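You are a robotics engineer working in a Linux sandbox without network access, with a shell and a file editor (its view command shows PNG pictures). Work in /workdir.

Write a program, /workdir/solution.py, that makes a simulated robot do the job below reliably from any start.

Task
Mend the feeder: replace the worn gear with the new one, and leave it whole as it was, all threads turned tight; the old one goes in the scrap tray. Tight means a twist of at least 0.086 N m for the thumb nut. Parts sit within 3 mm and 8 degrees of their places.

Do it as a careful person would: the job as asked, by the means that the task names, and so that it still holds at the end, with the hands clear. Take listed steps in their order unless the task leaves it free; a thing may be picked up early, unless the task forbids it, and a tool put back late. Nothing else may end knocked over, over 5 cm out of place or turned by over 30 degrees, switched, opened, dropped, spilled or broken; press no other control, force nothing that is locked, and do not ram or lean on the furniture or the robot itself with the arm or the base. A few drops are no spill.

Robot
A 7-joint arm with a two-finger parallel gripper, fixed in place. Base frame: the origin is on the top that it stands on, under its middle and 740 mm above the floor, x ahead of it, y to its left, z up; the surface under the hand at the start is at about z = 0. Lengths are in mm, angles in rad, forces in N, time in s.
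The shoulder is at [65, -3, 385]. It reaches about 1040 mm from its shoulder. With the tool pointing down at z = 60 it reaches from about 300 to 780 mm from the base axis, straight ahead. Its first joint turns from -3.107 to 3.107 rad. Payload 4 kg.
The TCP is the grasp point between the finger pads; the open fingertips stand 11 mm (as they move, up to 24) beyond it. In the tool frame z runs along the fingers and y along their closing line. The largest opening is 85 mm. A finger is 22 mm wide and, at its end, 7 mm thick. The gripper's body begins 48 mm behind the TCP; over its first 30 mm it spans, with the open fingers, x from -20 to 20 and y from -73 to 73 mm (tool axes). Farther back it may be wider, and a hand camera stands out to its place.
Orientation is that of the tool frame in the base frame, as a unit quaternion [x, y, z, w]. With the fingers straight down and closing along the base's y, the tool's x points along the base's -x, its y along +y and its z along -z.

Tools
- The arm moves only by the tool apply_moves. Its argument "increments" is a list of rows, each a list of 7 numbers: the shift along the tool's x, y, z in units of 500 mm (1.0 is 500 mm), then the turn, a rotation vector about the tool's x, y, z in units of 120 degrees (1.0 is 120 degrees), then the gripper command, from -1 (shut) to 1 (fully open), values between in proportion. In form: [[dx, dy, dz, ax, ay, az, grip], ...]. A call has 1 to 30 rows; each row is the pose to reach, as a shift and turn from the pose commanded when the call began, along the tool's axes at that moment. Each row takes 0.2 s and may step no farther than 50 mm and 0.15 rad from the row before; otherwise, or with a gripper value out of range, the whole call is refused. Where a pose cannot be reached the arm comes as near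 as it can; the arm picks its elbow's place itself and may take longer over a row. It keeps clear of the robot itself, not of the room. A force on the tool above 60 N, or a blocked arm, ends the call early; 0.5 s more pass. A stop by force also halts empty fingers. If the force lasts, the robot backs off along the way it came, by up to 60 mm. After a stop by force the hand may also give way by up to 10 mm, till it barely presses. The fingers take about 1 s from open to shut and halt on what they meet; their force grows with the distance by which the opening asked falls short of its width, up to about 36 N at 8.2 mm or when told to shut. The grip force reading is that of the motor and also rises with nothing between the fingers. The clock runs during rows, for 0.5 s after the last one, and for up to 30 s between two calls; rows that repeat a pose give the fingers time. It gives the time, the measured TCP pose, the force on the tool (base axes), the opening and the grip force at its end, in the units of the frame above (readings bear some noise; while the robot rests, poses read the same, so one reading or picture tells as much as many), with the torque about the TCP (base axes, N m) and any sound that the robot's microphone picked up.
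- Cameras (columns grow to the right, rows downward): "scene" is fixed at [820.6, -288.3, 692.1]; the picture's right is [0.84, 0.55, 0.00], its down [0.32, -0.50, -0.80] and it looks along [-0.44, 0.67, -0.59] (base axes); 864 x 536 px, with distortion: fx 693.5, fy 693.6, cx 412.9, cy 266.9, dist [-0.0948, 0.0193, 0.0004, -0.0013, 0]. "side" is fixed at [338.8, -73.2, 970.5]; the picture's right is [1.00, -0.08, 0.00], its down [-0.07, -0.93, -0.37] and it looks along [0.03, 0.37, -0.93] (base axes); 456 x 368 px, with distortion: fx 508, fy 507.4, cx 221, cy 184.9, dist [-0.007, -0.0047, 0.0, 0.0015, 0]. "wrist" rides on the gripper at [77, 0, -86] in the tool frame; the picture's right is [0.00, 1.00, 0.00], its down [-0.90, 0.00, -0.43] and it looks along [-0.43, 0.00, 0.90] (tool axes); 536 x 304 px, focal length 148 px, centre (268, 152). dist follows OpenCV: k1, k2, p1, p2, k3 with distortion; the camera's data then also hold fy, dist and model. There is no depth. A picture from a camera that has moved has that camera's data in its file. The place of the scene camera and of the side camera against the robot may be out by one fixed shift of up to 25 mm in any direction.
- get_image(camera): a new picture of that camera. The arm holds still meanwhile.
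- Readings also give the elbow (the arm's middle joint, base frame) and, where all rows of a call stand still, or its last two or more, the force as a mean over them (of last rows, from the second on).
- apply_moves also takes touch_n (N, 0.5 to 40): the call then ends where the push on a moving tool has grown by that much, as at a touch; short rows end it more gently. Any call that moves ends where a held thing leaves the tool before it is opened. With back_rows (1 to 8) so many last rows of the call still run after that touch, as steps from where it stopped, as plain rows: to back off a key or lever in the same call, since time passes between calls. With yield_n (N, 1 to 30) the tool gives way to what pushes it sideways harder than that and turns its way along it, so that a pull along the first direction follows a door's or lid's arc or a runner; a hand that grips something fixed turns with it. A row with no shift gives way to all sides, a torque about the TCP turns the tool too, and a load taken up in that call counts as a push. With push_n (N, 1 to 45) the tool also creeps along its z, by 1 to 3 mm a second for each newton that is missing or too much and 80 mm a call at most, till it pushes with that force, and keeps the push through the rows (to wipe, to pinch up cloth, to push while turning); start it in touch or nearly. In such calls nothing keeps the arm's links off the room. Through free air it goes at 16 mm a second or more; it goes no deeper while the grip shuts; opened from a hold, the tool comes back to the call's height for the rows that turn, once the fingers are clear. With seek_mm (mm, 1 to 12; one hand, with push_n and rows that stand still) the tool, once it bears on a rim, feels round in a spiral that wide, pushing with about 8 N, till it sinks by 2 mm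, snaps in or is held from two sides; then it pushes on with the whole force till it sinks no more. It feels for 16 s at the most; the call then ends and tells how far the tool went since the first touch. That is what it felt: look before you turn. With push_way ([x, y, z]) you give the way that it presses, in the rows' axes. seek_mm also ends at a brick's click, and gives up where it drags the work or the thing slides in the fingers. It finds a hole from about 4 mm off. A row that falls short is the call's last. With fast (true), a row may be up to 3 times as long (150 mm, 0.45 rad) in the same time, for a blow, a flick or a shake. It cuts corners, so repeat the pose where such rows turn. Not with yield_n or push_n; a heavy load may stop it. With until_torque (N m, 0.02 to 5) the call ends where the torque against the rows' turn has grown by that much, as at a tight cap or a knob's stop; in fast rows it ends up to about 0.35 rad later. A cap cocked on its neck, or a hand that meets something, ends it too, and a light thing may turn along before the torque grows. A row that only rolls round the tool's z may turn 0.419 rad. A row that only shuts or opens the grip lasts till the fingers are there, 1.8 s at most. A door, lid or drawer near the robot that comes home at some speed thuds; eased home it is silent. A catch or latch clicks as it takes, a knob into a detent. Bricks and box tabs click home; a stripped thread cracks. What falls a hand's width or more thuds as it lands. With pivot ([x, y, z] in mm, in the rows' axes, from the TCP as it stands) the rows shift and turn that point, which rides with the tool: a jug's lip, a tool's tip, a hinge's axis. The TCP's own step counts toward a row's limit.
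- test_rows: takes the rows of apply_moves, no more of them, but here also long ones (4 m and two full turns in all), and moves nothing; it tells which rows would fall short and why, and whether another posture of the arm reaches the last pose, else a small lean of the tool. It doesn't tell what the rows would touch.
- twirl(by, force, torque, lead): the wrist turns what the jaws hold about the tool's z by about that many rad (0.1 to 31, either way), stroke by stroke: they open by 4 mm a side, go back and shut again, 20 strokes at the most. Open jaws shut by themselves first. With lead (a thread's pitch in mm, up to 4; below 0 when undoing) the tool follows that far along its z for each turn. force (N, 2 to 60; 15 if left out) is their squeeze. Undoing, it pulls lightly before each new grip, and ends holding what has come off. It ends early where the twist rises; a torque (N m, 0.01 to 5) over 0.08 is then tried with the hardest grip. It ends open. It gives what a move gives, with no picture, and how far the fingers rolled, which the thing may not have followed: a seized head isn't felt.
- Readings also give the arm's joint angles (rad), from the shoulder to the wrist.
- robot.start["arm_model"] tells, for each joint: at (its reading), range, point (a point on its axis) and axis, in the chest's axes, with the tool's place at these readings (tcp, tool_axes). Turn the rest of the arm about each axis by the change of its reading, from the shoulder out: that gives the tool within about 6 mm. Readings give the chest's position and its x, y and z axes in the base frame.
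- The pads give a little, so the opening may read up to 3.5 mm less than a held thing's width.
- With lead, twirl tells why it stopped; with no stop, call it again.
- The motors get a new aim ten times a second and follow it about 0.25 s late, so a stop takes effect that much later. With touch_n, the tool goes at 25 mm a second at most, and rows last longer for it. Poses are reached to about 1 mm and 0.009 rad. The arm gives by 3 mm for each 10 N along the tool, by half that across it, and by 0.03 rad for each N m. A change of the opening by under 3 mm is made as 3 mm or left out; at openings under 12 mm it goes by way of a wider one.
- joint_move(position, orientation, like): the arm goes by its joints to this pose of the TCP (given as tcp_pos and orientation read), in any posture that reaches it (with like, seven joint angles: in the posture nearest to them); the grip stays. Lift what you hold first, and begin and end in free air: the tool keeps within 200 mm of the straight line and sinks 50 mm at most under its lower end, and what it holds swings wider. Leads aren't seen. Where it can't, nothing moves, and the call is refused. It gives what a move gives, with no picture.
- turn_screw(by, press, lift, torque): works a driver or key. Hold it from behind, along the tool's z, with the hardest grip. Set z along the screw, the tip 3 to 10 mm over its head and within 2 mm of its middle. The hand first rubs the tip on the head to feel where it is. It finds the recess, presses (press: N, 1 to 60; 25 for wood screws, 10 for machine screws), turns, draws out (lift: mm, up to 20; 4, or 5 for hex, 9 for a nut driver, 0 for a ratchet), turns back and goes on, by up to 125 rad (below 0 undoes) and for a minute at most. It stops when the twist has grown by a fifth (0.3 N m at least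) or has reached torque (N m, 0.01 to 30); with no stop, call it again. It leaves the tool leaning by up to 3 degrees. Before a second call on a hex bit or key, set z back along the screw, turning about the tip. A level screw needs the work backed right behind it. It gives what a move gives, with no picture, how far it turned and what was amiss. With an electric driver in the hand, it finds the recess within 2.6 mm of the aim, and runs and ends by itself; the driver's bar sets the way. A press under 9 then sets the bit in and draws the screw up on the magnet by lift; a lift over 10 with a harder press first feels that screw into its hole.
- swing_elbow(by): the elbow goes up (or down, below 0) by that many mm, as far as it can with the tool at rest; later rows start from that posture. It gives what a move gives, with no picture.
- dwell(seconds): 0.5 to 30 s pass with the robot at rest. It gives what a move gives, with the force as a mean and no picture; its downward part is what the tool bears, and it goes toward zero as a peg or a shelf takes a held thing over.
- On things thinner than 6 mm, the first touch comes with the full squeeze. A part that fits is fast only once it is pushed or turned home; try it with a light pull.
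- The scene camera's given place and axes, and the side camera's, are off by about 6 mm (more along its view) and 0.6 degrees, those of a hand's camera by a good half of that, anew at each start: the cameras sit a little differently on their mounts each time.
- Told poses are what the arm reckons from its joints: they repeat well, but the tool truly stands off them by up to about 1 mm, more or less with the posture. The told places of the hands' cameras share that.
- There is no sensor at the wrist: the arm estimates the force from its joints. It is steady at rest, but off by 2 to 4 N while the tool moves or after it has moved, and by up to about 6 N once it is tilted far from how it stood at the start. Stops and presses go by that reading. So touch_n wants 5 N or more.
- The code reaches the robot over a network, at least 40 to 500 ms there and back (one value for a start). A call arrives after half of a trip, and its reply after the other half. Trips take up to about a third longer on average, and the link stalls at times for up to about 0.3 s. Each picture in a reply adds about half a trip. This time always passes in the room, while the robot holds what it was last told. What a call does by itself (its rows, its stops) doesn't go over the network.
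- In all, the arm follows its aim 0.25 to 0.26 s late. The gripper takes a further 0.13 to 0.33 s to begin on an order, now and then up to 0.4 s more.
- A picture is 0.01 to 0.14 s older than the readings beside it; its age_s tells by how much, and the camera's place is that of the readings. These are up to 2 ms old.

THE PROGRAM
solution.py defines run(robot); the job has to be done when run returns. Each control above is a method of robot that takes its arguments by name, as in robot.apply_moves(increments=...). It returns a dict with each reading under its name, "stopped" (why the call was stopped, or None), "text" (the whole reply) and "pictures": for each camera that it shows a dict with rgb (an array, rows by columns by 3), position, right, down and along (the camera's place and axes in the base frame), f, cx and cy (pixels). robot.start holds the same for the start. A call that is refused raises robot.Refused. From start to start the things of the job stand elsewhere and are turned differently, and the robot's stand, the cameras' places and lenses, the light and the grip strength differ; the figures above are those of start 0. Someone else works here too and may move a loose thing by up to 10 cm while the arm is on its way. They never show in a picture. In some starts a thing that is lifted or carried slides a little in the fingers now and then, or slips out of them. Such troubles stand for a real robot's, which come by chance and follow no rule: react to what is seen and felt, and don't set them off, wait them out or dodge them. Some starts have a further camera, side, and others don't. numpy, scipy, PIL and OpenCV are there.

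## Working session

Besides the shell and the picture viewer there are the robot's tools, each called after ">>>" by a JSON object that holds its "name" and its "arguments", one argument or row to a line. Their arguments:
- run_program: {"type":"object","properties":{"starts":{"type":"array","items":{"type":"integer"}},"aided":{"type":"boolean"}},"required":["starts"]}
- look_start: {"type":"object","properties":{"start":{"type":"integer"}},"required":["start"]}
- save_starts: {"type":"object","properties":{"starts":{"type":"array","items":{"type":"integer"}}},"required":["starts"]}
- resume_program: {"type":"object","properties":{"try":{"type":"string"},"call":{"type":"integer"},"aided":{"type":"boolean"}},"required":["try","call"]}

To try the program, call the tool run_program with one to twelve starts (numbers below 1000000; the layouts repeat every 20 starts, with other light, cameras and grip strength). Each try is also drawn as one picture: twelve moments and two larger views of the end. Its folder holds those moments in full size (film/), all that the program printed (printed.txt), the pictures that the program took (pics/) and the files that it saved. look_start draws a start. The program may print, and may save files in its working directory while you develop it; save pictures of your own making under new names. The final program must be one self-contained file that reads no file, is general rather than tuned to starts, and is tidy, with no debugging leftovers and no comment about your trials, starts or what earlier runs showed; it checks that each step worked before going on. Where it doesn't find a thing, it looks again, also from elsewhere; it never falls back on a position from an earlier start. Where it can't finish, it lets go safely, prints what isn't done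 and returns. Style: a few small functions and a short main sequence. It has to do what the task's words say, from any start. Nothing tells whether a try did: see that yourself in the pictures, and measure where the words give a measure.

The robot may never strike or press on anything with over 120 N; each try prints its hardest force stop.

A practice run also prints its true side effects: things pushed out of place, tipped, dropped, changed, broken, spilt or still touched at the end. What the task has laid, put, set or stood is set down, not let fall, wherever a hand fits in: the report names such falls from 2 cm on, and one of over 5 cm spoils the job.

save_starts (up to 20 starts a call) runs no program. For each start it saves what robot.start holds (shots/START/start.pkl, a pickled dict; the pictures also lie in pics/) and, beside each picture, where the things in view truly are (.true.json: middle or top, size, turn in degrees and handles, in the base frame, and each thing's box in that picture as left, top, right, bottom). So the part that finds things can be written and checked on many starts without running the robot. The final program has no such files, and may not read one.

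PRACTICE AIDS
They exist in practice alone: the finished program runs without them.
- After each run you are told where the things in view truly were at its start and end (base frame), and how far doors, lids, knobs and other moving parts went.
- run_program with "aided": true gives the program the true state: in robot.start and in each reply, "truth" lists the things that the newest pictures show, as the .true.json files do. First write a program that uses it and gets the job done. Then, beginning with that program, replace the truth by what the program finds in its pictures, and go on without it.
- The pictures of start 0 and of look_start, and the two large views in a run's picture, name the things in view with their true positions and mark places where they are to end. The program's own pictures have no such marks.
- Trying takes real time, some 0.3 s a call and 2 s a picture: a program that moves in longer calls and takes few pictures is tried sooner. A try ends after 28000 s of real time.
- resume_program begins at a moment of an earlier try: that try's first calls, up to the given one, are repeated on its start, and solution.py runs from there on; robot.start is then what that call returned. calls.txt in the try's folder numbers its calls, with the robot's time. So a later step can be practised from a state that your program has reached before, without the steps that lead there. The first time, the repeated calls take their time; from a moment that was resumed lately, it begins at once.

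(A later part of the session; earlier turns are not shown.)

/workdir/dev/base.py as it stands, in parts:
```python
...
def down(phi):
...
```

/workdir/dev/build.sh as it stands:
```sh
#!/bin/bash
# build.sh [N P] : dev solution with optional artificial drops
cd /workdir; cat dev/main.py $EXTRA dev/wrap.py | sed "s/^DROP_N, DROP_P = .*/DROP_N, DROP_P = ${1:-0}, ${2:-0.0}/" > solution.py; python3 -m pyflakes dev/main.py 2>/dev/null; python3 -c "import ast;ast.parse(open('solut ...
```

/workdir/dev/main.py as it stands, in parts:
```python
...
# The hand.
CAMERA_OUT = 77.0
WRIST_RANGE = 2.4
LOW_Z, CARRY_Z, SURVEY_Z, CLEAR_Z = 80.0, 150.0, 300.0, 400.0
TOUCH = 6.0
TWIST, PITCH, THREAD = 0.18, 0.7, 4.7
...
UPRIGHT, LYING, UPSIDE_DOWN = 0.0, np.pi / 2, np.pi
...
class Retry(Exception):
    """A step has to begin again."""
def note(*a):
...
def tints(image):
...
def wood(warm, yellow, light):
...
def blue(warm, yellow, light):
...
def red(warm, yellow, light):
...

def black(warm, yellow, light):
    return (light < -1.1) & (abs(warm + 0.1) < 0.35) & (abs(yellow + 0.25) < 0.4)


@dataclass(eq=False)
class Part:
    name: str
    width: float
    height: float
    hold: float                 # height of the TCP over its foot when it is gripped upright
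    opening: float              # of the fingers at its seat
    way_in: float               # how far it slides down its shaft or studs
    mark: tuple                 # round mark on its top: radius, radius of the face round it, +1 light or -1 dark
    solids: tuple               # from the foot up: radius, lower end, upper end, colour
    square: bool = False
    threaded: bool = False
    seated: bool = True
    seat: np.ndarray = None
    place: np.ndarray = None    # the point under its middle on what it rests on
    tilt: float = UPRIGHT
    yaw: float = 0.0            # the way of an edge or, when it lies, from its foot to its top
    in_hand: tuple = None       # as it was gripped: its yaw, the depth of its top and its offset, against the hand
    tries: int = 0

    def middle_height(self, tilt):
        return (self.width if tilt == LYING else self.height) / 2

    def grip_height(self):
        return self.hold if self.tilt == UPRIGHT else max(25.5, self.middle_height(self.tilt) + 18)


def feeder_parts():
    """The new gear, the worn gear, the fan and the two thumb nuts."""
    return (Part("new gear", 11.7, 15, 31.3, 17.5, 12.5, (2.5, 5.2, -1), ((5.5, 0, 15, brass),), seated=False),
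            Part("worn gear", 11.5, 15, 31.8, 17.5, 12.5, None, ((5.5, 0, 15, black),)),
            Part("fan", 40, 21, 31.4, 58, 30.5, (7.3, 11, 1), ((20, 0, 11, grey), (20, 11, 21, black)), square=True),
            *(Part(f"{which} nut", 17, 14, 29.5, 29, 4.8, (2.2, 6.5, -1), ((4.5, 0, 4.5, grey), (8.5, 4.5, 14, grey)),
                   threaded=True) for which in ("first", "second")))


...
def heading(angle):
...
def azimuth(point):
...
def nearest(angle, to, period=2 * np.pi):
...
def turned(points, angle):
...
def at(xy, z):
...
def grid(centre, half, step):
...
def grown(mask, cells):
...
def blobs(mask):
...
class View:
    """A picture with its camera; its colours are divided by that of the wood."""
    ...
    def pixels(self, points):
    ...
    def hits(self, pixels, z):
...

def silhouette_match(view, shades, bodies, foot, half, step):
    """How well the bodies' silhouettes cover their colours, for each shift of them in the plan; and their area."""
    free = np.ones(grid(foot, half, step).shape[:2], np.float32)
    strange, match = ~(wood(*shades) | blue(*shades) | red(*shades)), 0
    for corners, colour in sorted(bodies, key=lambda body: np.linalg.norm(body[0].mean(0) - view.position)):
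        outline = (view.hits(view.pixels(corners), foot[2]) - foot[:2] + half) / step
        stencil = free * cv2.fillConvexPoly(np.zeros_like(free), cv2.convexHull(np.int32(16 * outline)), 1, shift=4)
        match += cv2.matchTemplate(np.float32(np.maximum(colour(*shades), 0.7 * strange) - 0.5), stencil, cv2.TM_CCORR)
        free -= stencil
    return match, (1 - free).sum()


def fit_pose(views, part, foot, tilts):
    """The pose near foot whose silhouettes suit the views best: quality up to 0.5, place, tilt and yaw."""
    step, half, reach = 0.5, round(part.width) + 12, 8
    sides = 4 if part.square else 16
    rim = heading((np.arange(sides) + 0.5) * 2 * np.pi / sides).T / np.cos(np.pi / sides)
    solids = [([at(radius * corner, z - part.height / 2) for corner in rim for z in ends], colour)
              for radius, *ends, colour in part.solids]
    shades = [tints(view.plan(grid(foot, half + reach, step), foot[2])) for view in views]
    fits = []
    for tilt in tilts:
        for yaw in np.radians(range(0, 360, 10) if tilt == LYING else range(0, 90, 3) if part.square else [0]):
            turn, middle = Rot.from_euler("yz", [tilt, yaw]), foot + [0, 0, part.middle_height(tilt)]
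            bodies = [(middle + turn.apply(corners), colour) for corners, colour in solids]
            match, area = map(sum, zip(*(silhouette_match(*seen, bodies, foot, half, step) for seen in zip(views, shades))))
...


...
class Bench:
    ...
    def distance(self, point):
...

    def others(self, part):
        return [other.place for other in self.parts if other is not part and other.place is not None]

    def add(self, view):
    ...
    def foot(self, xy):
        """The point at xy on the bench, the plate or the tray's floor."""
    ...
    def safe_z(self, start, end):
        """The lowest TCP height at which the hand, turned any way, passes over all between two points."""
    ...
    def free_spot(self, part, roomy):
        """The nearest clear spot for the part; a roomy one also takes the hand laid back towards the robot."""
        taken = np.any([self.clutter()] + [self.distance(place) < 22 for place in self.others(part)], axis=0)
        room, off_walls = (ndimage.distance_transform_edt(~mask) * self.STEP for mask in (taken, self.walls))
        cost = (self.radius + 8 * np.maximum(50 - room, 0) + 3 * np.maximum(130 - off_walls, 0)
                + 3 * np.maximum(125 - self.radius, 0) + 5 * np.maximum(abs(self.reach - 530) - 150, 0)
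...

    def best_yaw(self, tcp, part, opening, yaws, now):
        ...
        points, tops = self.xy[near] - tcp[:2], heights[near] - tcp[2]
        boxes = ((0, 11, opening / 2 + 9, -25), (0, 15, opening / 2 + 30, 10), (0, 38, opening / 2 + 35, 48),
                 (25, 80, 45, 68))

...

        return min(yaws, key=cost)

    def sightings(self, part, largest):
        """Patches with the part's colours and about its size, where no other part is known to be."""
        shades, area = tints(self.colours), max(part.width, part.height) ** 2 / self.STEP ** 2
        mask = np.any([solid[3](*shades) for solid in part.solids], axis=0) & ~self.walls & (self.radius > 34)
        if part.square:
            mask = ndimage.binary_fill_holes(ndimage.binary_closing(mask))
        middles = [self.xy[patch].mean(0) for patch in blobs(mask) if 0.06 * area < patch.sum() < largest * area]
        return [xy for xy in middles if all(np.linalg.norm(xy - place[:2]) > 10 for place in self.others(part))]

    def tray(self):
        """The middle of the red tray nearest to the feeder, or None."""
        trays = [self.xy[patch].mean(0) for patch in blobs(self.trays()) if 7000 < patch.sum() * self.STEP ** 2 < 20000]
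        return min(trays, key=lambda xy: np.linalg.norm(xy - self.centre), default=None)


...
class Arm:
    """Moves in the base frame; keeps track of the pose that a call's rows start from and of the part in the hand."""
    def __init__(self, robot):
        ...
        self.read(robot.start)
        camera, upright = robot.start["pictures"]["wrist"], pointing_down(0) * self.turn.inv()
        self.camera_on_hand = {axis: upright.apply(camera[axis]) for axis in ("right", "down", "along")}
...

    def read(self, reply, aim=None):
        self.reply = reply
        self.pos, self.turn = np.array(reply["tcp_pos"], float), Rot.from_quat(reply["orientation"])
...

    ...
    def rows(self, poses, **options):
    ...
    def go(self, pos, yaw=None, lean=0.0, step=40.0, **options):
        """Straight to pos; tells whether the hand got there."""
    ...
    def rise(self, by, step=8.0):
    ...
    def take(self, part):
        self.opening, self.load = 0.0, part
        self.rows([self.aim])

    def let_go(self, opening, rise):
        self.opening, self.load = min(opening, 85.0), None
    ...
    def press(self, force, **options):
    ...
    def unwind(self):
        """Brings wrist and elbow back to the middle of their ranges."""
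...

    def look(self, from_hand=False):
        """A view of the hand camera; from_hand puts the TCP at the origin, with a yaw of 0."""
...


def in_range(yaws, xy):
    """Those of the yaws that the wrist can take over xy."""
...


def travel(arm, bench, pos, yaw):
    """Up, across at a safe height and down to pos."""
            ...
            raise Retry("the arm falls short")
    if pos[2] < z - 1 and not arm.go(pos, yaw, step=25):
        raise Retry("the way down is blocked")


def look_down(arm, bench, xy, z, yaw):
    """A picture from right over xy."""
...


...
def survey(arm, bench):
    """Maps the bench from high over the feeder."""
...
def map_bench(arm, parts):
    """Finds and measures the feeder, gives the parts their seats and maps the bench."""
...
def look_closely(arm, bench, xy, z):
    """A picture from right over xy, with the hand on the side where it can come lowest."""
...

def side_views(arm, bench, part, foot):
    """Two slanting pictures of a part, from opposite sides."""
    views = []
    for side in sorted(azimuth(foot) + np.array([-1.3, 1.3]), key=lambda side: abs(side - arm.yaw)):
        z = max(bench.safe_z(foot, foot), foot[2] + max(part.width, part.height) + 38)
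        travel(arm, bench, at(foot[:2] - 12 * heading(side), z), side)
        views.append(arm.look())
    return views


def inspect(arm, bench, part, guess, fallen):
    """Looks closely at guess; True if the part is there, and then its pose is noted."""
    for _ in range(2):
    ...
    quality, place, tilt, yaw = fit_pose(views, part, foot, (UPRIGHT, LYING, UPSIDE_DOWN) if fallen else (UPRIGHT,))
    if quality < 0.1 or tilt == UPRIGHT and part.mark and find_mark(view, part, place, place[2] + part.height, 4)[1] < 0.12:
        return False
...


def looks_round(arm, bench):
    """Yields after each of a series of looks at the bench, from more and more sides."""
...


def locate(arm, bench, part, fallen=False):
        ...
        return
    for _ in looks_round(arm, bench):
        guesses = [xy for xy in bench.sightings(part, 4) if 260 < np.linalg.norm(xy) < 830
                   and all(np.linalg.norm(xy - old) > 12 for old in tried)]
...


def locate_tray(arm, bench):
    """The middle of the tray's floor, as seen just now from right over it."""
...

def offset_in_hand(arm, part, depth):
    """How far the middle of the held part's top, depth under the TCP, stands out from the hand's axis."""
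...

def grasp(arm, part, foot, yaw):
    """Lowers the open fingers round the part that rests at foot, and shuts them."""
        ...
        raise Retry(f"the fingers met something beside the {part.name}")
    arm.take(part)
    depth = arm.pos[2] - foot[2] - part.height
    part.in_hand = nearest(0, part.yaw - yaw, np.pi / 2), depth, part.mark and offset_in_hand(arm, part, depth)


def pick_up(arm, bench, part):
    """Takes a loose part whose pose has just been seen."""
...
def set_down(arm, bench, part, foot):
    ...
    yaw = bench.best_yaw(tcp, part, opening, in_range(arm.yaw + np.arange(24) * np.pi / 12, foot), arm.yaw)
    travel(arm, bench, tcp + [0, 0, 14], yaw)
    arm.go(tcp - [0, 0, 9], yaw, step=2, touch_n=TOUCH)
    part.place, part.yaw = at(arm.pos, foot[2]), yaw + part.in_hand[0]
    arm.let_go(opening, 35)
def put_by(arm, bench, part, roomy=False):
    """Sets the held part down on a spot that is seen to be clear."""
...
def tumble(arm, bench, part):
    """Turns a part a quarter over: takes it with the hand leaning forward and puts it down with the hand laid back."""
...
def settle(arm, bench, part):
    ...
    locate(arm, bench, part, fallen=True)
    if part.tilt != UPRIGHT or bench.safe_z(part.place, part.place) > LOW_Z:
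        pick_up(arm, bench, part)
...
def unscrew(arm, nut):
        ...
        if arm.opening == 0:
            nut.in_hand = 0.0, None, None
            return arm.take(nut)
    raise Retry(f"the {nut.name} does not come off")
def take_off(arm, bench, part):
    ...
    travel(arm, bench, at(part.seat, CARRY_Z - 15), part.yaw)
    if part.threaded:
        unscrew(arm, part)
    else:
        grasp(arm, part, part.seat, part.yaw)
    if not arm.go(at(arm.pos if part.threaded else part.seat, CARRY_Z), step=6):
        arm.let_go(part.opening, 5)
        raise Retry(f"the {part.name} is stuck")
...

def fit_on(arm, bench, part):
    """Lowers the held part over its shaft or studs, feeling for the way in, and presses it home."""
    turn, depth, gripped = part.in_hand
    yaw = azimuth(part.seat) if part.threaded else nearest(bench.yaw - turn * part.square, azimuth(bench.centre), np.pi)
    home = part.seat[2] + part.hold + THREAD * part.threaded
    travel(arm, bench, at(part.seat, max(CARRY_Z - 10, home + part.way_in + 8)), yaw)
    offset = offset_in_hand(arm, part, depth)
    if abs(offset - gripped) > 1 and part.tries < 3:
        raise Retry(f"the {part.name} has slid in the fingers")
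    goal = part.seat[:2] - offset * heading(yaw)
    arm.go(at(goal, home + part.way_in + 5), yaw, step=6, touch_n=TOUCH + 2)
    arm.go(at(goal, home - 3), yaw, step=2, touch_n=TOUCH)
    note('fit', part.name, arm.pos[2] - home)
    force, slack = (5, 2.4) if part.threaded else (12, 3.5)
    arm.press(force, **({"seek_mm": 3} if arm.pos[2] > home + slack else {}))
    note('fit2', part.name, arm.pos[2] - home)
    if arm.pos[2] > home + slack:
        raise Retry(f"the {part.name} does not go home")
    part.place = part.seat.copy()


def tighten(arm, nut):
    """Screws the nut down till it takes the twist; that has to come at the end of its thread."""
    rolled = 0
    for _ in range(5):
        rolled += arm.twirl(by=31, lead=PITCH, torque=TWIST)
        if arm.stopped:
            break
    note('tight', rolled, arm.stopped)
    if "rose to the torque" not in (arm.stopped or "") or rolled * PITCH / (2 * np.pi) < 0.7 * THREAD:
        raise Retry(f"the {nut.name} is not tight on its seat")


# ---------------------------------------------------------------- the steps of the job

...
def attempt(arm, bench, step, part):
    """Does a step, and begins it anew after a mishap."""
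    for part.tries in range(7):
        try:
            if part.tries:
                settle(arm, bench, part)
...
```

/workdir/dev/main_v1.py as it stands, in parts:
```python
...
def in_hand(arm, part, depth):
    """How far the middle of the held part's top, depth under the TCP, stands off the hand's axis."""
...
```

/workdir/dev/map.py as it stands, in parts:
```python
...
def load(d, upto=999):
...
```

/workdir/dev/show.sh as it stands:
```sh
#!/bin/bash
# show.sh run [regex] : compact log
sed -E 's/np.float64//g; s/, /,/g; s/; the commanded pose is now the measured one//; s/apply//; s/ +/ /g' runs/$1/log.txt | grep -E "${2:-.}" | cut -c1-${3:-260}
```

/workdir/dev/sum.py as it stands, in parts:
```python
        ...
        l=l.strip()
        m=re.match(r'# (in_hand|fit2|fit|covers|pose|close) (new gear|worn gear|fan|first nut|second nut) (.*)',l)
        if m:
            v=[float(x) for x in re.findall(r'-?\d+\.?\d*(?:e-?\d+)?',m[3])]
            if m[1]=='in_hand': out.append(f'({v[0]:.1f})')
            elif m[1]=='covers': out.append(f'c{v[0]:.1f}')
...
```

View /tmp/a.png

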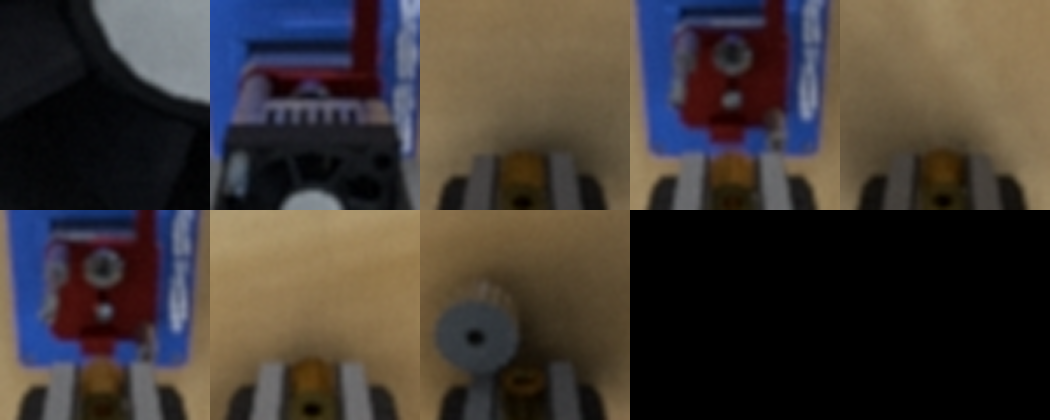

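```bash
cd /workdir && cp dev/main.py dev/main_v2.py && cat > dev/ed.py <<'EOF'
s=open('/workdir/dev/main.py').read()
def sub(a,b):
    global s
    assert s.count(a)==1,(s.count(a),a)
    s=s.replace(a,b)
def between(a,b,new):
    global s
    assert s.count(a)==1,(s.count(a),a)
    i=s.index(a); j=s.index(b,i+1) if b else len(s)
    s=s[:i]+new+s[j:]
def save(): open('/workdir/dev/main.py','w').write(s)
EOF
python3 - <<'EOF'
import sys; sys.path.insert(0,'dev')
from ed import *
sub('CAMERA_OUT = 77.0\n','CAMERA_OUT, CAMERA_UP, FINGERTIPS = 77.0, 86.0, 23.5\n')
sub('''    in_hand: tuple = None       # as it was gripped: its yaw, the depth of its top and its offset, against the hand
    tries: int = 0
''','''    turn: float = 0.0           # in the hand: its yaw against the hand's
    offset: float = 0.0         # in the hand: how far its middle stands out towards the camera
''')
sub('Part("fan", 40, 21, 31.4,','Part("fan", 40, 21, 26.0,')
sub('17, 14, 29.5, 29,','17, 14, 28.5, 29,')
sub('''def black(warm''','''def ground(*shades):
    return wood(*shades) | blue(*shades) | red(*shades)


def black(warm''')
s_=__import__('ed')
i=s_.s.index('def ground('); j=s_.s.index('def black(warm'); g=s_.s[i:j]; s_.s=s_.s[:i]+s_.s[j:]; s_.s=s_.s.replace('@dataclass',g+'@dataclass')
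between('def silhouette_match','def fit_pose','''def silhouette_match(view, shades, bodies, foot, half, step):
    """How well the bodies' silhouettes cover their colours, for each shift of them in the plan; and their area.
    Only their upper sides must show the colour, since polished walls mirror the bench."""
    free, match = np.ones(grid(foot, half, step).shape[:2], np.float32), 0
    for corners, colour in sorted(bodies, key=lambda body: np.linalg.norm(body[0].mean(0) - view.position)):
        likeness = np.float32(np.maximum(colour(*shades), 0.6 * ~ground(*shades)) - 0.5)
        outline = np.int32(16 * (view.hits(view.pixels(corners), foot[2]) - foot[:2] + half) / step)
        for points, least in ((outline[corners[:, 2] > corners[:, 2].mean() - 2], -0.5), (outline, -0.1)):
            stencil = free * cv2.fillConvexPoly(np.zeros_like(free), cv2.convexHull(points), 1, shift=4)
            match += cv2.matchTemplate(np.maximum(likeness, least), stencil, cv2.TM_CCORR)
            free -= stencil
    return match, (1 - free).sum()


''')
sub('''        cost = (self.radius + 8 * np.maximum(50 - room, 0) + 3 * np.maximum(130 - off_walls, 0)''','''        cost = (self.radius + 8 * np.maximum(50 - room, 0) + 8 * np.maximum(130 - off_walls, 0)''')
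between('        boxes = ((0, 11','        return min(yaws, key=cost)','''        # Fingers, knuckles, body, wrist and camera: middle and half length along the yaw, half width, lowest level.
        boxes = ((0, 11, opening / 2 + 9, -25), (0, 15, opening / 2 + 30, 10), (0, 20, opening / 2 + 35, 48),
                 (-10, 45, 40, 72), (65, 35, 45, 68))

        def cost(yaw):
            x, y = turned(points, -yaw).T
            gaps = [np.max([abs(x - middle) - long, abs(y) - wide, low - tops], axis=0) for middle, long, wide, low in boxes]
            return np.exp(-np.array(gaps) / 5).sum() / 20 + 0.02 * abs(yaw - now) + 0.01 * (yaw - azimuth(tcp)) ** 2

''')
sub('''    def others(self, part):
        return [other.place for other in self.parts if other is not part and other.place is not None]
''','''    def others(self, part):
        return [other for other in self.parts if other is not part and other.place is not None]
''')
sub('[self.distance(place) < 22 for place in self.others(part)]','[self.distance(other.place) < 22 for other in self.others(part)]')
between('    def sightings','    def tray(self','''    def sightings(self, part, largest):
        """Middles of free-standing patches with the part's colours and about its size, but for its twin's."""
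        shades, area = tints(self.colours), max(part.width, part.height) ** 2 / self.STEP ** 2
        mask = np.any([solid[3](*shades) for solid in part.solids], axis=0) & ~self.walls & (self.radius > 34)
        if part.square:
            mask = ndimage.binary_fill_holes(ndimage.binary_closing(mask))
        thick = ndimage.distance_transform_edt(mask) * self.STEP > min(part.width, part.height) / 2 - 3
        bare, twins = ground(*shades), [other.place for other in self.others(part) if other.solids == part.solids]
        middles = [self.xy[patch].mean(0) for patch in blobs(mask) if 0.06 * area < patch.sum() < largest * area
                   and thick[patch].any() and bare[grown(patch, 3) & ~grown(patch, 1)].mean() > 0.4]
        return [xy for xy in middles if all(np.linalg.norm(xy - twin[:2]) > 10 for twin in twins)]

''')
between('        camera, upright = robot','\n    def read','')
between('    def look(self','def in_range','''    def look(self):
        return View(self.robot.get_image(camera="wrist")["pictures"]["wrist"], self.mount)


''')
between('    if pos[2] < z - 1 and not','def look_down','''    free_z = max(bench.safe_z(pos, pos), pos[2])
    if free_z < z - 1:
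        arm.go(at(pos, free_z), yaw, step=25)
    if pos[2] < min(free_z, z) - 1 and not arm.go(pos, yaw, step=5, touch_n=2 * TOUCH):
        raise Retry("the way down is blocked")


''')
between('def side_views','def inspect','''def side_views(arm, bench, part, foot):
    """Two slanting pictures of a part, from opposite sides and between the open fingers."""
    arm.opening, views = 85.0, []
    for side in sorted(azimuth(foot) + np.array([-1.4, 1.4]), key=lambda side: abs(side - arm.yaw)):
        z = max(bench.safe_z(foot, at(foot[:2] + 25 * heading(side), 0)), foot[2] + max(part.width, part.height) + 38)
        tcp = foot[:2] + (0.6 * (z + CAMERA_UP) - CAMERA_OUT) * heading(side)
        travel(arm, bench, at(tcp, max(z, bench.safe_z(tcp, tcp))), side)
        views.append(arm.look())
    return views


''')
sub('if quality < 0.1 or','if quality < 0.2 or')
between('def looks_round','def locate_tray','''def looks_round(arm, bench, xy):
    """Yields before and after each of a series of looks at the bench: over xy, then from more and more sides."""
    yield
    look_closely(arm, bench, xy, 230)
    yield
    survey(arm, bench)
    yield
    for post in bench.centre + 170 * heading(np.arange(6) * np.pi / 3).T:
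        if 330 < np.linalg.norm(post) < 740:
            look_down(arm, bench, post, 230, azimuth(post))
            yield


def locate(arm, bench, part, fallen=False):
    """Finds a loose part: first where it was last, then all over the bench."""
    def remoteness(xy):
        return np.linalg.norm(xy - last) + 100 * grown(bench.plate, 3).flat[bench.distance(xy).argmin()]

    last, tried = (part.seat if part.place is None else part.place)[:2], []
    if part.place is not None and inspect(arm, bench, part, last, fallen):
        return
    for count, _ in enumerate(looks_round(arm, bench, last)):
        guesses = [xy for xy in bench.sightings(part, 4) if 260 < np.linalg.norm(xy) < 830
                   and all(np.linalg.norm(xy - old) > 8 for old in tried)]
        for guess in sorted(guesses, key=remoteness)[:count + 1]:
            if inspect(arm, bench, part, guess, fallen):
                return
            tried.append(guess)
    raise Retry(f"the {part.name} was not found")


''')
sub('for _ in looks_round(arm, bench):\n        for _ in range(3):','for _ in looks_round(arm, bench, bench.centre):\n        for _ in range(3):')
between('def offset_in_hand','def grasp','')
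between('    arm.take(part)\n    depth =','def pick_up','''    arm.take(part)
    part.turn, part.offset = nearest(0, part.yaw - yaw, np.pi / 2), (foot - arm.pos)[:2] @ heading(yaw)


''')
sub('yaw + part.in_hand[0]','yaw + part.turn')
sub('''            nut.in_hand = 0.0, None, None
''','')
sub('''    travel(arm, bench, tcp + [0, 0, 14], yaw)
    arm.go(tcp - [0, 0, 9]''','''    travel(arm, bench, tcp + [0, 0, 18], yaw)
    arm.go(tcp - [0, 0, 9]''')
sub('''    if part.tilt != UPRIGHT or bench.safe_z(part.place, part.place) > LOW_Z:''','''    if part.tilt != UPRIGHT:''')
between('def fit_on','def tighten','''def fit_on(arm, bench, part):
    """Lowers the held part over its shaft or studs, feeling for the way in."""
    yaw = azimuth(part.seat) if part.threaded else nearest(bench.yaw - part.turn * part.square, azimuth(bench.centre), np.pi)
    home = part.seat[2] + part.hold + THREAD * part.threaded
    goal = part.seat[:2] - part.offset * heading(yaw)
    travel(arm, bench, at(goal, max(CARRY_Z, home + part.way_in + 16)), yaw)
    arm.go(at(goal, home - 5), yaw, step=2.5, touch_n=TOUCH)
    note('fit', part.name, arm.pos[2] - home)
    force = 5 if part.threaded else 12
    arm.press(force, **({"seek_mm": 3} if arm.pos[2] > home + part.way_in / 3 else {}))
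    note('fit2', part.name, arm.pos[2] - home)
    if arm.pos[2] > home + max(part.way_in / 2, 3.5):
        raise Retry(f"the {part.name} does not go on")
    part.place = part.seat.copy()


def push_home(arm, part):
    """Presses on the part's top with the fingertips, and feels that it is all the way down."""
    top = part.seat[2] + part.height + FINGERTIPS
    arm.let_go(part.opening, top + 14 - arm.pos[2])
    arm.let_go(max(part.width - 14, 0), 0)
    arm.go(at(part.seat, top - 3), step=2, touch_n=TOUCH)
    arm.press(10)
    note('push', part.name, arm.pos[2] - top)
    if abs(arm.pos[2] - top) > 3:
        raise Retry(f"the {part.name} is not home")


''')
sub('''        raise Retry(f"the {nut.name} is not tight on its seat")
''','''        raise Retry(f"the {nut.name} is not tight on its seat")
    arm.let_go(nut.opening, CARRY_Z - arm.pos[2])
    arm.unwind()
''')
sub('''    if part.threaded:
        tighten(arm, part)
    arm.let_go(part.opening, CARRY_Z - arm.pos[2])
    if part.threaded:
        arm.unwind()
''','''    (tighten if part.threaded else push_home)(arm, part)
''')
sub('''    for part.tries in range(7):
        try:
            if part.tries:''','''    for tries in range(8):
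        try:
            if tries:''')
sub('''        self.rows([self.aim])
        self.rise(rise)''','''        self.rows([self.aim])
        if rise:
            self.rise(rise)''')
save()
t=open('dev/sum.py').read().replace("(in_hand|fit2","(push|fit2").replace("m[1]=='in_hand'","m[1]=='push'"); open('dev/sum.py','w').write(t)
EOF
cat > dev/t14.py <<'EOF'
import sys; sys.path.insert(0,'dev')
from map import *
import main
main.note=lambda *a: print('   ',*a[1:4],np.degrees(a[5:7]).round(),end='') if a[0]=='pose' else None
for d in sys.argv[1:]:
    b,D,m=load(d,0); seen=0
    S=[i for i,x in enumerate(D) if x['who'].startswith('side_views') and not D[i-1]['who'].startswith('side_views')]
    for i in S:
        V=[View(x['pic'],m) for x in D[i-1:i+2]]; g=V[0].position[:2]
        T=min([t for t in D[i-1]['truth'] if 'centre' in t and t['name'][:4] not in('scra','leaf')],key=lambda t:np.linalg.norm(g-t['centre'][:2]))
        p={'new gear':0,'worn gear':1,'cooling fan':2,'thumb nut':3}[T['name']]
        false=np.linalg.norm(g-T['centre'][:2])>20
        if false:
            seen+=1
            if seen>2: continue
        print(d[-2:],i,'FALSE' if false else T['tilt'],end='')
        fit_pose(V,b.parts[3 if false else p],at(g if false else T['centre'],4*false),(UPRIGHT,LYING,UPSIDE_DOWN)); print()
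EOF
python3 dev/t14.py runs/023_start{6,13,16,19} | sed 's/\[\(.*\)\] \(0\.[0-9][0-9]\)[0-9]*/[\1] \2/'
```

```text
t6 16 0    fan [814, 342, 287] 0.34 [0. 0.]
t6 36 0    first nut [135, 113, 107] 0.38 [0. 0.]
t6 49 FALSE    first nut [19, 28, 26] 0.10 [90. 50.]
t6 53 FALSE    first nut [23, 31, 28] 0.11 [90. 40.]
13 14 0    first nut [124, 112, 120] 0.40 [0. 0.]
13 20 0    first nut [113, 102, 105] 0.32 [0. 0.]
13 33 0    new gear [70, 43, 70] 0.37 [0. 0.]
13 41 0    new gear [80, 56, 80] 0.43 [0. 0.]
13 49 90    new gear [73, 93, 73] 0.41 [90. 80.]
16 22 0    new gear [45, 18, 45] 0.32 [0. 0.]
16 28 0    new gear [81, 59, 81] 0.45 [0. 0.]
19 22 0    new gear [80, 58, 80] 0.42 [0. 0.]
19 35 0    fan [776, 327, 253] 0.33 [0. 0.]
19 46 FALSE    first nut [29, 37, 36] 0.13 [90. 90.]
19 50 FALSE    first nut [32, 42, 38] 0.15 [90. 80.]
```

```bash
cd /workdir && cat > dev/x5.py <<'EOF'


def run(robot):
    arm = Arm(robot)
    parts = gear, worn, fan, first, second = feeder_parts()
    bench = map_bench(arm, parts)
    for p in (first, second, fan):
        attempt(arm, bench, remove, p)
    def exercise(arm, bench, part):
        locate(arm, bench, part); pick_up(arm, bench, part); put_by(arm, bench, part, True)
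        locate(arm, bench, part, True)
        for k in range(4):
            if k == 1: part.yaw += np.pi
            note('TUMBLE', k, part.name)
            tumble(arm, bench, part)
            locate(arm, bench, part, True)
            if k >= 1 and part.tilt == UPRIGHT: break
        pick_up(arm, bench, part); put_by(arm, bench, part)
    for p in (gear, first, fan):
        try: exercise(arm, bench, p)
        except Retry as e:
            note('AGAIN', e); arm.let_go(60, 60); arm.go(at(arm.pos, 150)); arm.unwind()
EOF
EXTRA=dev/x5.py dev/build.sh
```

```text
(no output)
```

>>> {"name": "run_program", "arguments": {
  "starts": [1,11],
  "aided": true
}}

```text
start 1: the program ran to its end; ended at 1062 s after 323 calls; force stops 0; side effects: none; picture: runs/024_start1/film.png
truly, at the start (base frame, mm): new gear middle [428.0, 386.0, 8.0], turned 64.0 degrees; cooling fan middle [410.0, 300.0, 81.0], turned 0.0 degrees; thumb nut middle [426.0, 315.0, 98.0], turned 0.0 degrees; thumb nut middle [395.0, 284.0, 98.0], turned 0.0 degrees; worn gear middle [410.0, 300.0, 59.0], turned 0.0 degrees; scrap tray top [522.0, 399.0, 4.0], turned -162.0 degrees; leaflet middle [310.0, 579.0, 133.0], turned 0.0 degrees; scrap tray middle [522.0, 399.0, 13.0], turned -162.0 degrees
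truly, at the end (base frame, mm): new gear middle [417.0, 454.0, 8.0], turned 73.0 degrees; cooling fan middle [291.0, 335.0, 11.0], turned 133.0 degrees; thumb nut middle [405.0, 174.0, 7.0], turned 162.0 degrees; thumb nut middle [474.0, 192.0, 7.0], turned 162.0 degrees; worn gear middle [410.0, 300.0, 59.0], turned 0.0 degrees; scrap tray top [522.0, 399.0, 4.0], turned -162.0 degrees; leaflet middle [310.0, 579.0, 133.0], turned 0.0 degrees; scrap tray middle [522.0, 399.0, 13.0], turned -162.0 degrees

start 11: the program ran to its end; ended at 997 s after 360 calls; force stops 0; side effects: none; picture: runs/024_start11/film.png
truly, at the start (base frame, mm): new gear middle [704.0, 30.0, 8.0], turned 78.0 degrees; cooling fan middle [510.0, -100.0, 81.0], turned 0.0 degrees; thumb nut middle [526.0, -85.0, 98.0], turned 0.0 degrees; thumb nut middle [494.0, -116.0, 98.0], turned 0.0 degrees; scrap tray top [611.0, -206.0, 4.0], turned -89.0 degrees
truly, at the end (base frame, mm): new gear middle [704.0, 30.0, 8.0], turned 78.0 degrees; cooling fan middle [438.0, -382.0, 11.0], turned 0.0 degrees; thumb nut middle [387.0, -224.0, 7.0], turned -100.0 degrees; thumb nut middle [396.0, -152.0, 7.0], turned 140.0 degrees; worn gear middle [510.0, -100.0, 59.0], turned 0.0 degrees; scrap tray top [611.0, -206.0, 4.0], turned -89.0 degrees; scrap tray middle [611.0, -206.0, 13.0], turned -89.0 degrees; leaflet middle [448.0, 120.0, 133.0], turned 2.0 degrees
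```

```bash
cd /workdir && cat > dev/poses.py <<'EOF'
import sys,re
for d in sys.argv[1:]:
    L=open(d+'/log.txt').read().replace('np.float64','').splitlines(); T=None; out=[]
    for l in L:
        if re.match(r' *\d+ v\d',l): T=re.findall(r"\('(\w+) ?', (-?\d+), (-?\d+), (-?\d+), (-?\d+), (-?\d+)\)",l)
        m=re.match(r' *# pose (.*?) \[(\d+), (\d+), (\d+)\] ([-\d.]+) \[(.*?)\] ([\d.]+) ([\d.]+)',l)
        if m:
            x,y,z=map(float,m[6].split()); t=min(T,key=lambda t:(int(t[1])-x)**2+(int(t[2])-y)**2) if T else None
            out.append(f"{m[1][:3]}[{m[2]},{m[3]},{m[4]}]q{m[5][1:4]} {float(m[7])*57.3:.0f}/{t[5]}({t[0][0]}z{t[3]} d{((int(t[1])-x)**2+(int(t[2])-y)**2)**.5:.0f})")
        if '# AGAIN' in l: out.append('<<'+l.split('AGAIN')[1][5:]+'>>')
        if 'take<tumble' in l and ' v0' not in l: out.append('T'+re.search(r' w([\d.]+)',l)[1])
        if 'MORE' in l and 'reach' in l: out.append('REACH')
        if 'REFUSED' in l: out.append('REFUSED')
    print(d[-7:],' '.join(out))
EOF
python3 dev/poses.py runs/024_*; dev/show.sh 024_start1 . 200 | grep -A16 -m1 'TUMBLE 1 first' | cut -c1-170;  dev/show.sh 024_start11 . 200 | grep -B8 -m1 'AGAIN' | cut -c1-170; dev/show.sh 024_start1 spot
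```

```text
 # TUMBLE 1 first nut
132 1 travel<tumble<exercise t633 p[572.0,88.9,80.0] y-70.6 tl[-0.1 0.1] F[-1.7,0.3,1.6] Tz0.06 w32.9/0 j3 0.3 j7 -1.1 
133 12 travel<tumble<exercise t636 p[569.5,96.8,80.1] y9.9 tl[-0.1 -0.4] F[-1.4,0.2,2.4] Tz0.13 w32.9/0 j3 -0.1 j7 -0.1 
134 2 tumble<exercise t638 p[578.2,98.3,48.9] y10.0 tl[-11.6 -1.7] F[-3.5,-1.2,3.6] Tz0.03 w32.9/0 j3 -0.1 j7 -0.1 
135 7 tumble<exercise t640 p[578.2,97.8,28.7] y9.8 tl[-11.8 -2.2] F[-2.7,-1.8,3.8] Tz0.01 w32.9/0 j3 -0.1 j7 -0.1 {'touch_n': 6.0} 
136 1 take<tumble<exercise t642 p[578.3,97.9,29.1] y9.8 tl[-11.7 -2.1] F[-2.5,-1.4,4.2] Tz0.01 w17.9/30 j3 -0.1 j7 -0.1 
137 3 tumble<exercise t643 p[577.9,98.5,49.6] y9.8 tl[-11.8 -2.2] F[-1.5,-0.4,1.3] Tz0.11 w17.9/30 j3 -0.1 j7 -0.1 
138 2 tumble<exercise t645 p[574.7,97.6,50.7] y9.8 tl[0.2 0. ] F[0.0,-0.7,2.0] Tz0.04 w17.9/30 j3 -0.1 j7 -0.1 
139 9 tumble<exercise t648 p[553.9,94.1,44.5] y9.7 tl[47.8 8.4] F[0.5,0.6,3.5] Tz0.2 w17.9/30 j3 0.1 j7 -0.1 
140 14 tumble<exercise t651 p[553.6,94.0,24.8] y9.7 tl[47.7 8.4] F[-1.5,2.8,6.3] Tz-0.08 w17.9/30 j3 0.1 j7 -0.1 {'touch_n': 6.0} STOP stopped in row 12: the force on the
141 1 let_go<tumble<exercise t653 p[553.6,94.0,24.7] y9.7 tl[47.7 8.4] F[-1.2,2.5,5.4] Tz-0.07 w33.1/0 j3 0.1 j7 -0.1 
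142 7 let_go<tumble<exercise t655 p[553.5,94.0,79.6] y10.2 tl[47.9 8.2] F[0.1,2.5,0.3] Tz-0.11 w33.1/0 j3 0.1 j7 -0.1 
143 9 tumble<exercise t658 p[569.4,97.1,99.8] y9.4 tl[0. 0.] F[0.1,0.5,4.6] Tz-0.07 w33.1/0 j3 -0.1 j7 -0.1 
144 1 travel<look_down<look_closely t659 p[569.7,97.1,110.9] y9.4 tl[ 0.2 -0.1] F[-0.2,0.8,1.2] Tz0.01 w33.1/0 j3 -0.1 j7 -0.1 
145 2 travel<look_down<look_closely t661 p[493.5,84.0,109.9] y9.5 tl[ 0.4 -0.1] F[2.6,-0.6,2.0] Tz-0.1 w33.1/0 j3 -0.1 j7 -0.1 
146 v026 look_down<look_closely<inspect ('new',417,454,8,73,0) ('cool',296,248,11,165,0) ('thum',567,97,7,82,180) ('thum',474,192,7,162,0) ('worn',410,300,59,0,0) ('scra'
147 12 travel<side_views<inspect t665 p[570.4,89.5,79.5] y-70.8 tl[-0.2 0.1] F[-1.8,1.1,2.3] Tz0.15 w84.9/0 j3 0.3 j7 -1.1 
 99 v023 look_down<looks_round<locate ('new',704,30,8,78,0) ('cool',516,-229,11,0,0) ('thum',447,-208,7,174,0) ('thum',396,-152,7,140,0) ('worn',510,-100,59,0,0)
100 4 travel<look_down<looks_round t544 p[265.4,-78.9,319.8] y-16.4 tl[-0.1 0. ] F[-0.1,1.5,0.6] Tz-0.05 w53.6/0 j3 0.1 j7 0.1 
101 4 travel<look_down<looks_round t546 p[265.5,-78.4,230.9] y-16.4 tl[-0.2 -0.1] F[-0.5,0.7,0.9] Tz-0.08 w53.6/0 j3 0.1 j7 0.1 
102 v024 look_down<looks_round<locate ('new',704,30,8,78,0) ('cool',516,-229,11,0,0) ('thum',447,-208,7,174,0) ('thum',396,-152,7,140,0) ('scra',611,-206,13,-89,0)
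103 4 travel<look_down<looks_round t548 p[357.4,-209.0,230.5] y-30.0 tl[0. 0.1] F[0.3,1.9,0.8] Tz-0.04 w53.6/0 j3 0.1 j7 0.2 
104 v025 look_down<looks_round<locate ('new',704,30,8,78,0) ('cool',516,-229,11,0,0) ('thum',447,-208,7,174,0) ('thum',396,-152,7,140,0) ('worn',510,-100,59,0,0) ('scra',
105 5 travel<look_down<looks_round t550 p[524.2,-217.7,229.7] y-22.8 tl[-0.3 0.1] F[-1.3,0.4,1.1] Tz-0.17 w53.6/0 j3 0.1 j7 0.1 
106 v026 look_down<looks_round<locate ('new',704,30,8,78,0) ('cool',516,-229,11,0,0) ('thum',447,-208,7,174,0) ('thum',396,-152,7,140,0) ('worn',510,-100,59,0,0) ('scra',
 # AGAIN the new gear was not found
 # spot False [347.24 191.69] 125.032
 # spot False [473.24 191.69] 125.032
 # spot False [296.24 248.69] 125.224
 # spot True [572.24 98.69] 258.157
 # spot False [404.24 173.69] 126.143
 # spot True [584.24 11.69] 415.283
 # spot False [290.24 335.69] 125.284Traceback (most recent call last):
  File "/workdir/dev/poses.py", line 9, in <module>
    out.append(f"{m[1][:3]}[{m[2]},{m[3]},{m[4]}]q{m[5][1:4]} {float(m[7])*57.3:.0f}/{t[5]}({t[0][0]}z{t[3]} d{((int(t[1])-x)**2+(int(t[2])-y)**2)**.5:.0f})")
                                                                                      ~^^^
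TypeError: 'NoneType' object is not subscriptable
```

```bash
cd /workdir && ls dev runs | head -100 && wc dev/main.py && cat dev/build.sh && cat dev/wrap.py && cat dev/poses.py && cat dev/x5.py
```

```text
dev:
base.py
build.sh
e1.py
e10.py
e2.py
e3.py
e4.py
e5.py
e6.py
e7.py
e8.py
e9.py
ed.py
main.py
main_v1.py
main_v2.py
map.py
mont.py
poses.py
show.sh
st1.py
sum.py
t1.py
t10.py
t11.py
t12.py
t13.py
t14.py
t2.py
t3.py
t4.py
t5.py
t6.py
t7.py
t8.py
t9.py
vis0.py
wrap.py
x1.py
x2.py
x3.py
x4.py
x5.py

runs:
002_start0
003_start0
004_start0
005_start0
006_start0
007_start0
008_start0
009_start0
010_start0
011_start0
011_start1
011_start2
011_start3
011_start4
011_start5
011_start6
011_start7
011_start8
011_start9
012_start0
013_start0
013_start7
014_start1
014_start10
014_start11
014_start14
014_start2
014_start3
014_start4
014_start5
014_start6
014_start7
014_start8
014_start9
015_start0
016_start2
017_start2
018_start2
019_start19
020_start1
021_start1
022_start8
023_start10
023_start12
023_start13
023_start15
023_start16
023_start17
023_start18
023_start19
023_start6
023_start8
024_start1
024_start11
  942  5240 42825 dev/main.py
#!/bin/bash
# build.sh [N P] : dev solution with optional artificial drops
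cd /workdir; cat dev/main.py $EXTRA dev/wrap.py | sed "s/^DROP_N, DROP_P = .*/DROP_N, DROP_P = ${1:-0}, ${2:-0.0}/" > solution.py; python3 -m pyflakes dev/main.py 2>/dev/null; python3 -c "import ast;ast.parse(open('solution.py').read())"


# ======================= development wrapper =======================
import pickle, traceback
DROP_N, DROP_P = 0, 0.0
np.set_printoptions(precision=2, suppress=True, linewidth=250)
_LOG = open('log.txt', 'w')
def note(*a):
    print('      #', *[np.round(x, 3) if isinstance(x, (float, np.floating)) else x for x in a], file=_LOG, flush=True)
class _Proxy:
    def __init__(s, r): s.r = r; s.start = r.start; s.Refused = r.Refused; s.n = 0; s.k = 0; s.last = r.start; s.drops = 0; s.rng = np.random.default_rng()
    def __getattr__(s, name):
        fn = getattr(s.r, name)
        def call(**kw):
            import sys
            f = sys._getframe(1); chain = []
            while f and f.f_code.co_name not in ('_run', 'run'):
                chain.append(f.f_code.co_name); f = f.f_back
            who = '<'.join([c for c in chain if c not in ('rows', 'go', 'look', '<lambda>', 'attempt', 'rise', 'move')][:3])
            drop = False
            if name == 'apply_moves' and s.drops < DROP_N and kw['increments'][0][6] == -1 and s.last['grip_width'] < 45 and s.last['grip_width'] > 8 and s.last['finger_force'] > 20 and len(kw) == 1 and len(kw['increments']) > 1 and 'settle' not in chain and s.rng.random() < DROP_P:
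                rows = kw['increments']; k = s.rng.integers(len(rows)); drop = True; s.drops += 1
                for r in rows[k:]: r[6] = (s.last['grip_width'] + 7) / 42.5 - 1
                print('      # DROP row', k, 'of', len(rows), who, file=_LOG, flush=True)
            try:
                rep = fn(**kw)
                if drop:
                    fn(increments=[[0] * 6 + [kw['increments'][-1][6]]] * 3); rep = fn(increments=[[0] * 6 + [-1]]); s.n += 2
            except Exception as e:
                print(name, who, 'REFUSED', e, file=_LOG, flush=True); raise
            s.n += 1
            if name == 'get_image':
                s.k += 1
                pic = rep['pictures'][kw['camera']]
                pickle.dump(dict(pic=pic, truth=rep.get('truth'), who=who, state={k: v for k, v in s.last.items() if k not in ('pictures', 'truth', 'text')}), open(f'v{s.k:03d}.pkl', 'wb'))
                T = [(x['name'].split()[0][:4], *[int(v) for v in x['centre']], int(x['yaw']), int(x['tilt'])) for x in rep.get('truth') or [] if 'centre' in x and x['name'] != 'leaflet']
                print(f'{s.n:3d} v{s.k:03d}', who, *T, file=_LOG, flush=True)
                return rep
            s.last = rep
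            R = Rot.from_quat(rep['orientation']).as_matrix()
            opts = {k: (np.round(v, 2).tolist() if not isinstance(v, (str, bool)) else v) for k, v in kw.items() if k not in ('increments', 'position', 'orientation', 'like')}
            extra = {k: v for k, v in rep.items() if k in ('fingers rolled', 'strokes', 'the tool went since the first touch') or 'sound' in k or 'heard' in k}
            J = rep['joint angles']
            print(f"{s.n:3d} {name[:5]}{len(kw.get('increments', []))} {who} t{rep['clock']:.0f} p{rep['tcp_pos']} y{np.degrees(np.arctan2(R[1,0],R[0,0])):.1f} tl{np.degrees(R[:2,2]).round(1)} F{rep['contact_force']} Tz{rep['wrist_torque'][2]} w{rep['grip_width']}/{rep['finger_force']:.0f} j3 {J[2]:.1f} j7 {J[6]:.1f}", opts or '', extra or '', ('STOP ' + str(rep['stopped'])[:150]) if rep['stopped'] else '', file=_LOG, flush=True)
            known = {'stopped','text','clock','tcp_pos','orientation','contact_force','wrist_torque','grip_width','finger_force','joint angles','elbow',"joints allow a turn about the tool's z of",'chest position','chest axes',"truth","pictures","mean force",'fingers rolled','strokes','the tool went since the first touch','stops so far'}
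            more = {k: v for k, v in rep.items() if k not in known and not k.startswith('stopped')}
            if more: print('      MORE', str(more)[:300], file=_LOG, flush=True)
            return rep
        return call
_read = Arm.read
def _read2(self, reply, aim=None):
    _read(self, reply, aim)
    if aim and not self.stopped:
        print('ERR', *(self.pos - aim[0]).round(2), *(aim[1].inv() * self.turn).as_rotvec(degrees=True).round(2), file=open('err.txt', 'a'))
Arm.read = _read2
_run = run
def run(robot):
    try:
        _run(_Proxy(robot))
    except Exception:
        traceback.print_exc(file=_LOG); print(traceback.format_exc()[-100:])
        p = _Proxy(robot); p.k = 900; p.get_image(camera='wrist'); p.get_image(camera='scene')
    _LOG.flush()
import sys,re
for d in sys.argv[1:]:
    L=open(d+'/log.txt').read().replace('np.float64','').splitlines(); T=None; out=[]
    for l in L:
        if re.match(r' *\d+ v\d',l): T=re.findall(r"\('(\w+) ?', (-?\d+), (-?\d+), (-?\d+), (-?\d+), (-?\d+)\)",l)
        m=re.match(r' *# pose (.*?) \[(\d+), (\d+), (\d+)\] ([-\d.]+) \[(.*?)\] ([\d.]+) ([\d.]+)',l)
        if m:
            x,y,z=map(float,m[6].split()); t=min(T,key=lambda t:(int(t[1])-x)**2+(int(t[2])-y)**2) if T else None
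            out.append(f"{m[1][:3]}[{m[2]},{m[3]},{m[4]}]q{m[5][1:4]} {float(m[7])*57.3:.0f}/{t[5]}({t[0][0]}z{t[3]} d{((int(t[1])-x)**2+(int(t[2])-y)**2)**.5:.0f})")
        if '# AGAIN' in l: out.append('<<'+l.split('AGAIN')[1][5:]+'>>')
        if 'take<tumble' in l and ' v0' not in l: out.append('T'+re.search(r' w([\d.]+)',l)[1])
        if 'MORE' in l and 'reach' in l: out.append('REACH')
        if 'REFUSED' in l: out.append('REFUSED')
    print(d[-7:],' '.join(out))


def run(robot):
    arm = Arm(robot)
    parts = gear, worn, fan, first, second = feeder_parts()
    bench = map_bench(arm, parts)
    for p in (first, second, fan):
        attempt(arm, bench, remove, p)
    def exercise(arm, bench, part):
        locate(arm, bench, part); pick_up(arm, bench, part); put_by(arm, bench, part, True)
        locate(arm, bench, part, True)
        for k in range(4):
            if k == 1: part.yaw += np.pi
            note('TUMBLE', k, part.name)
            tumble(arm, bench, part)
            locate(arm, bench, part, True)
            if k >= 1 and part.tilt == UPRIGHT: break
        pick_up(arm, bench, part); put_by(arm, bench, part)
    for p in (gear, first, fan):
        try: exercise(arm, bench, p)
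        except Retry as e:
            note('AGAIN', e); arm.let_go(60, 60); arm.go(at(arm.pos, 150)); arm.unwind()
```

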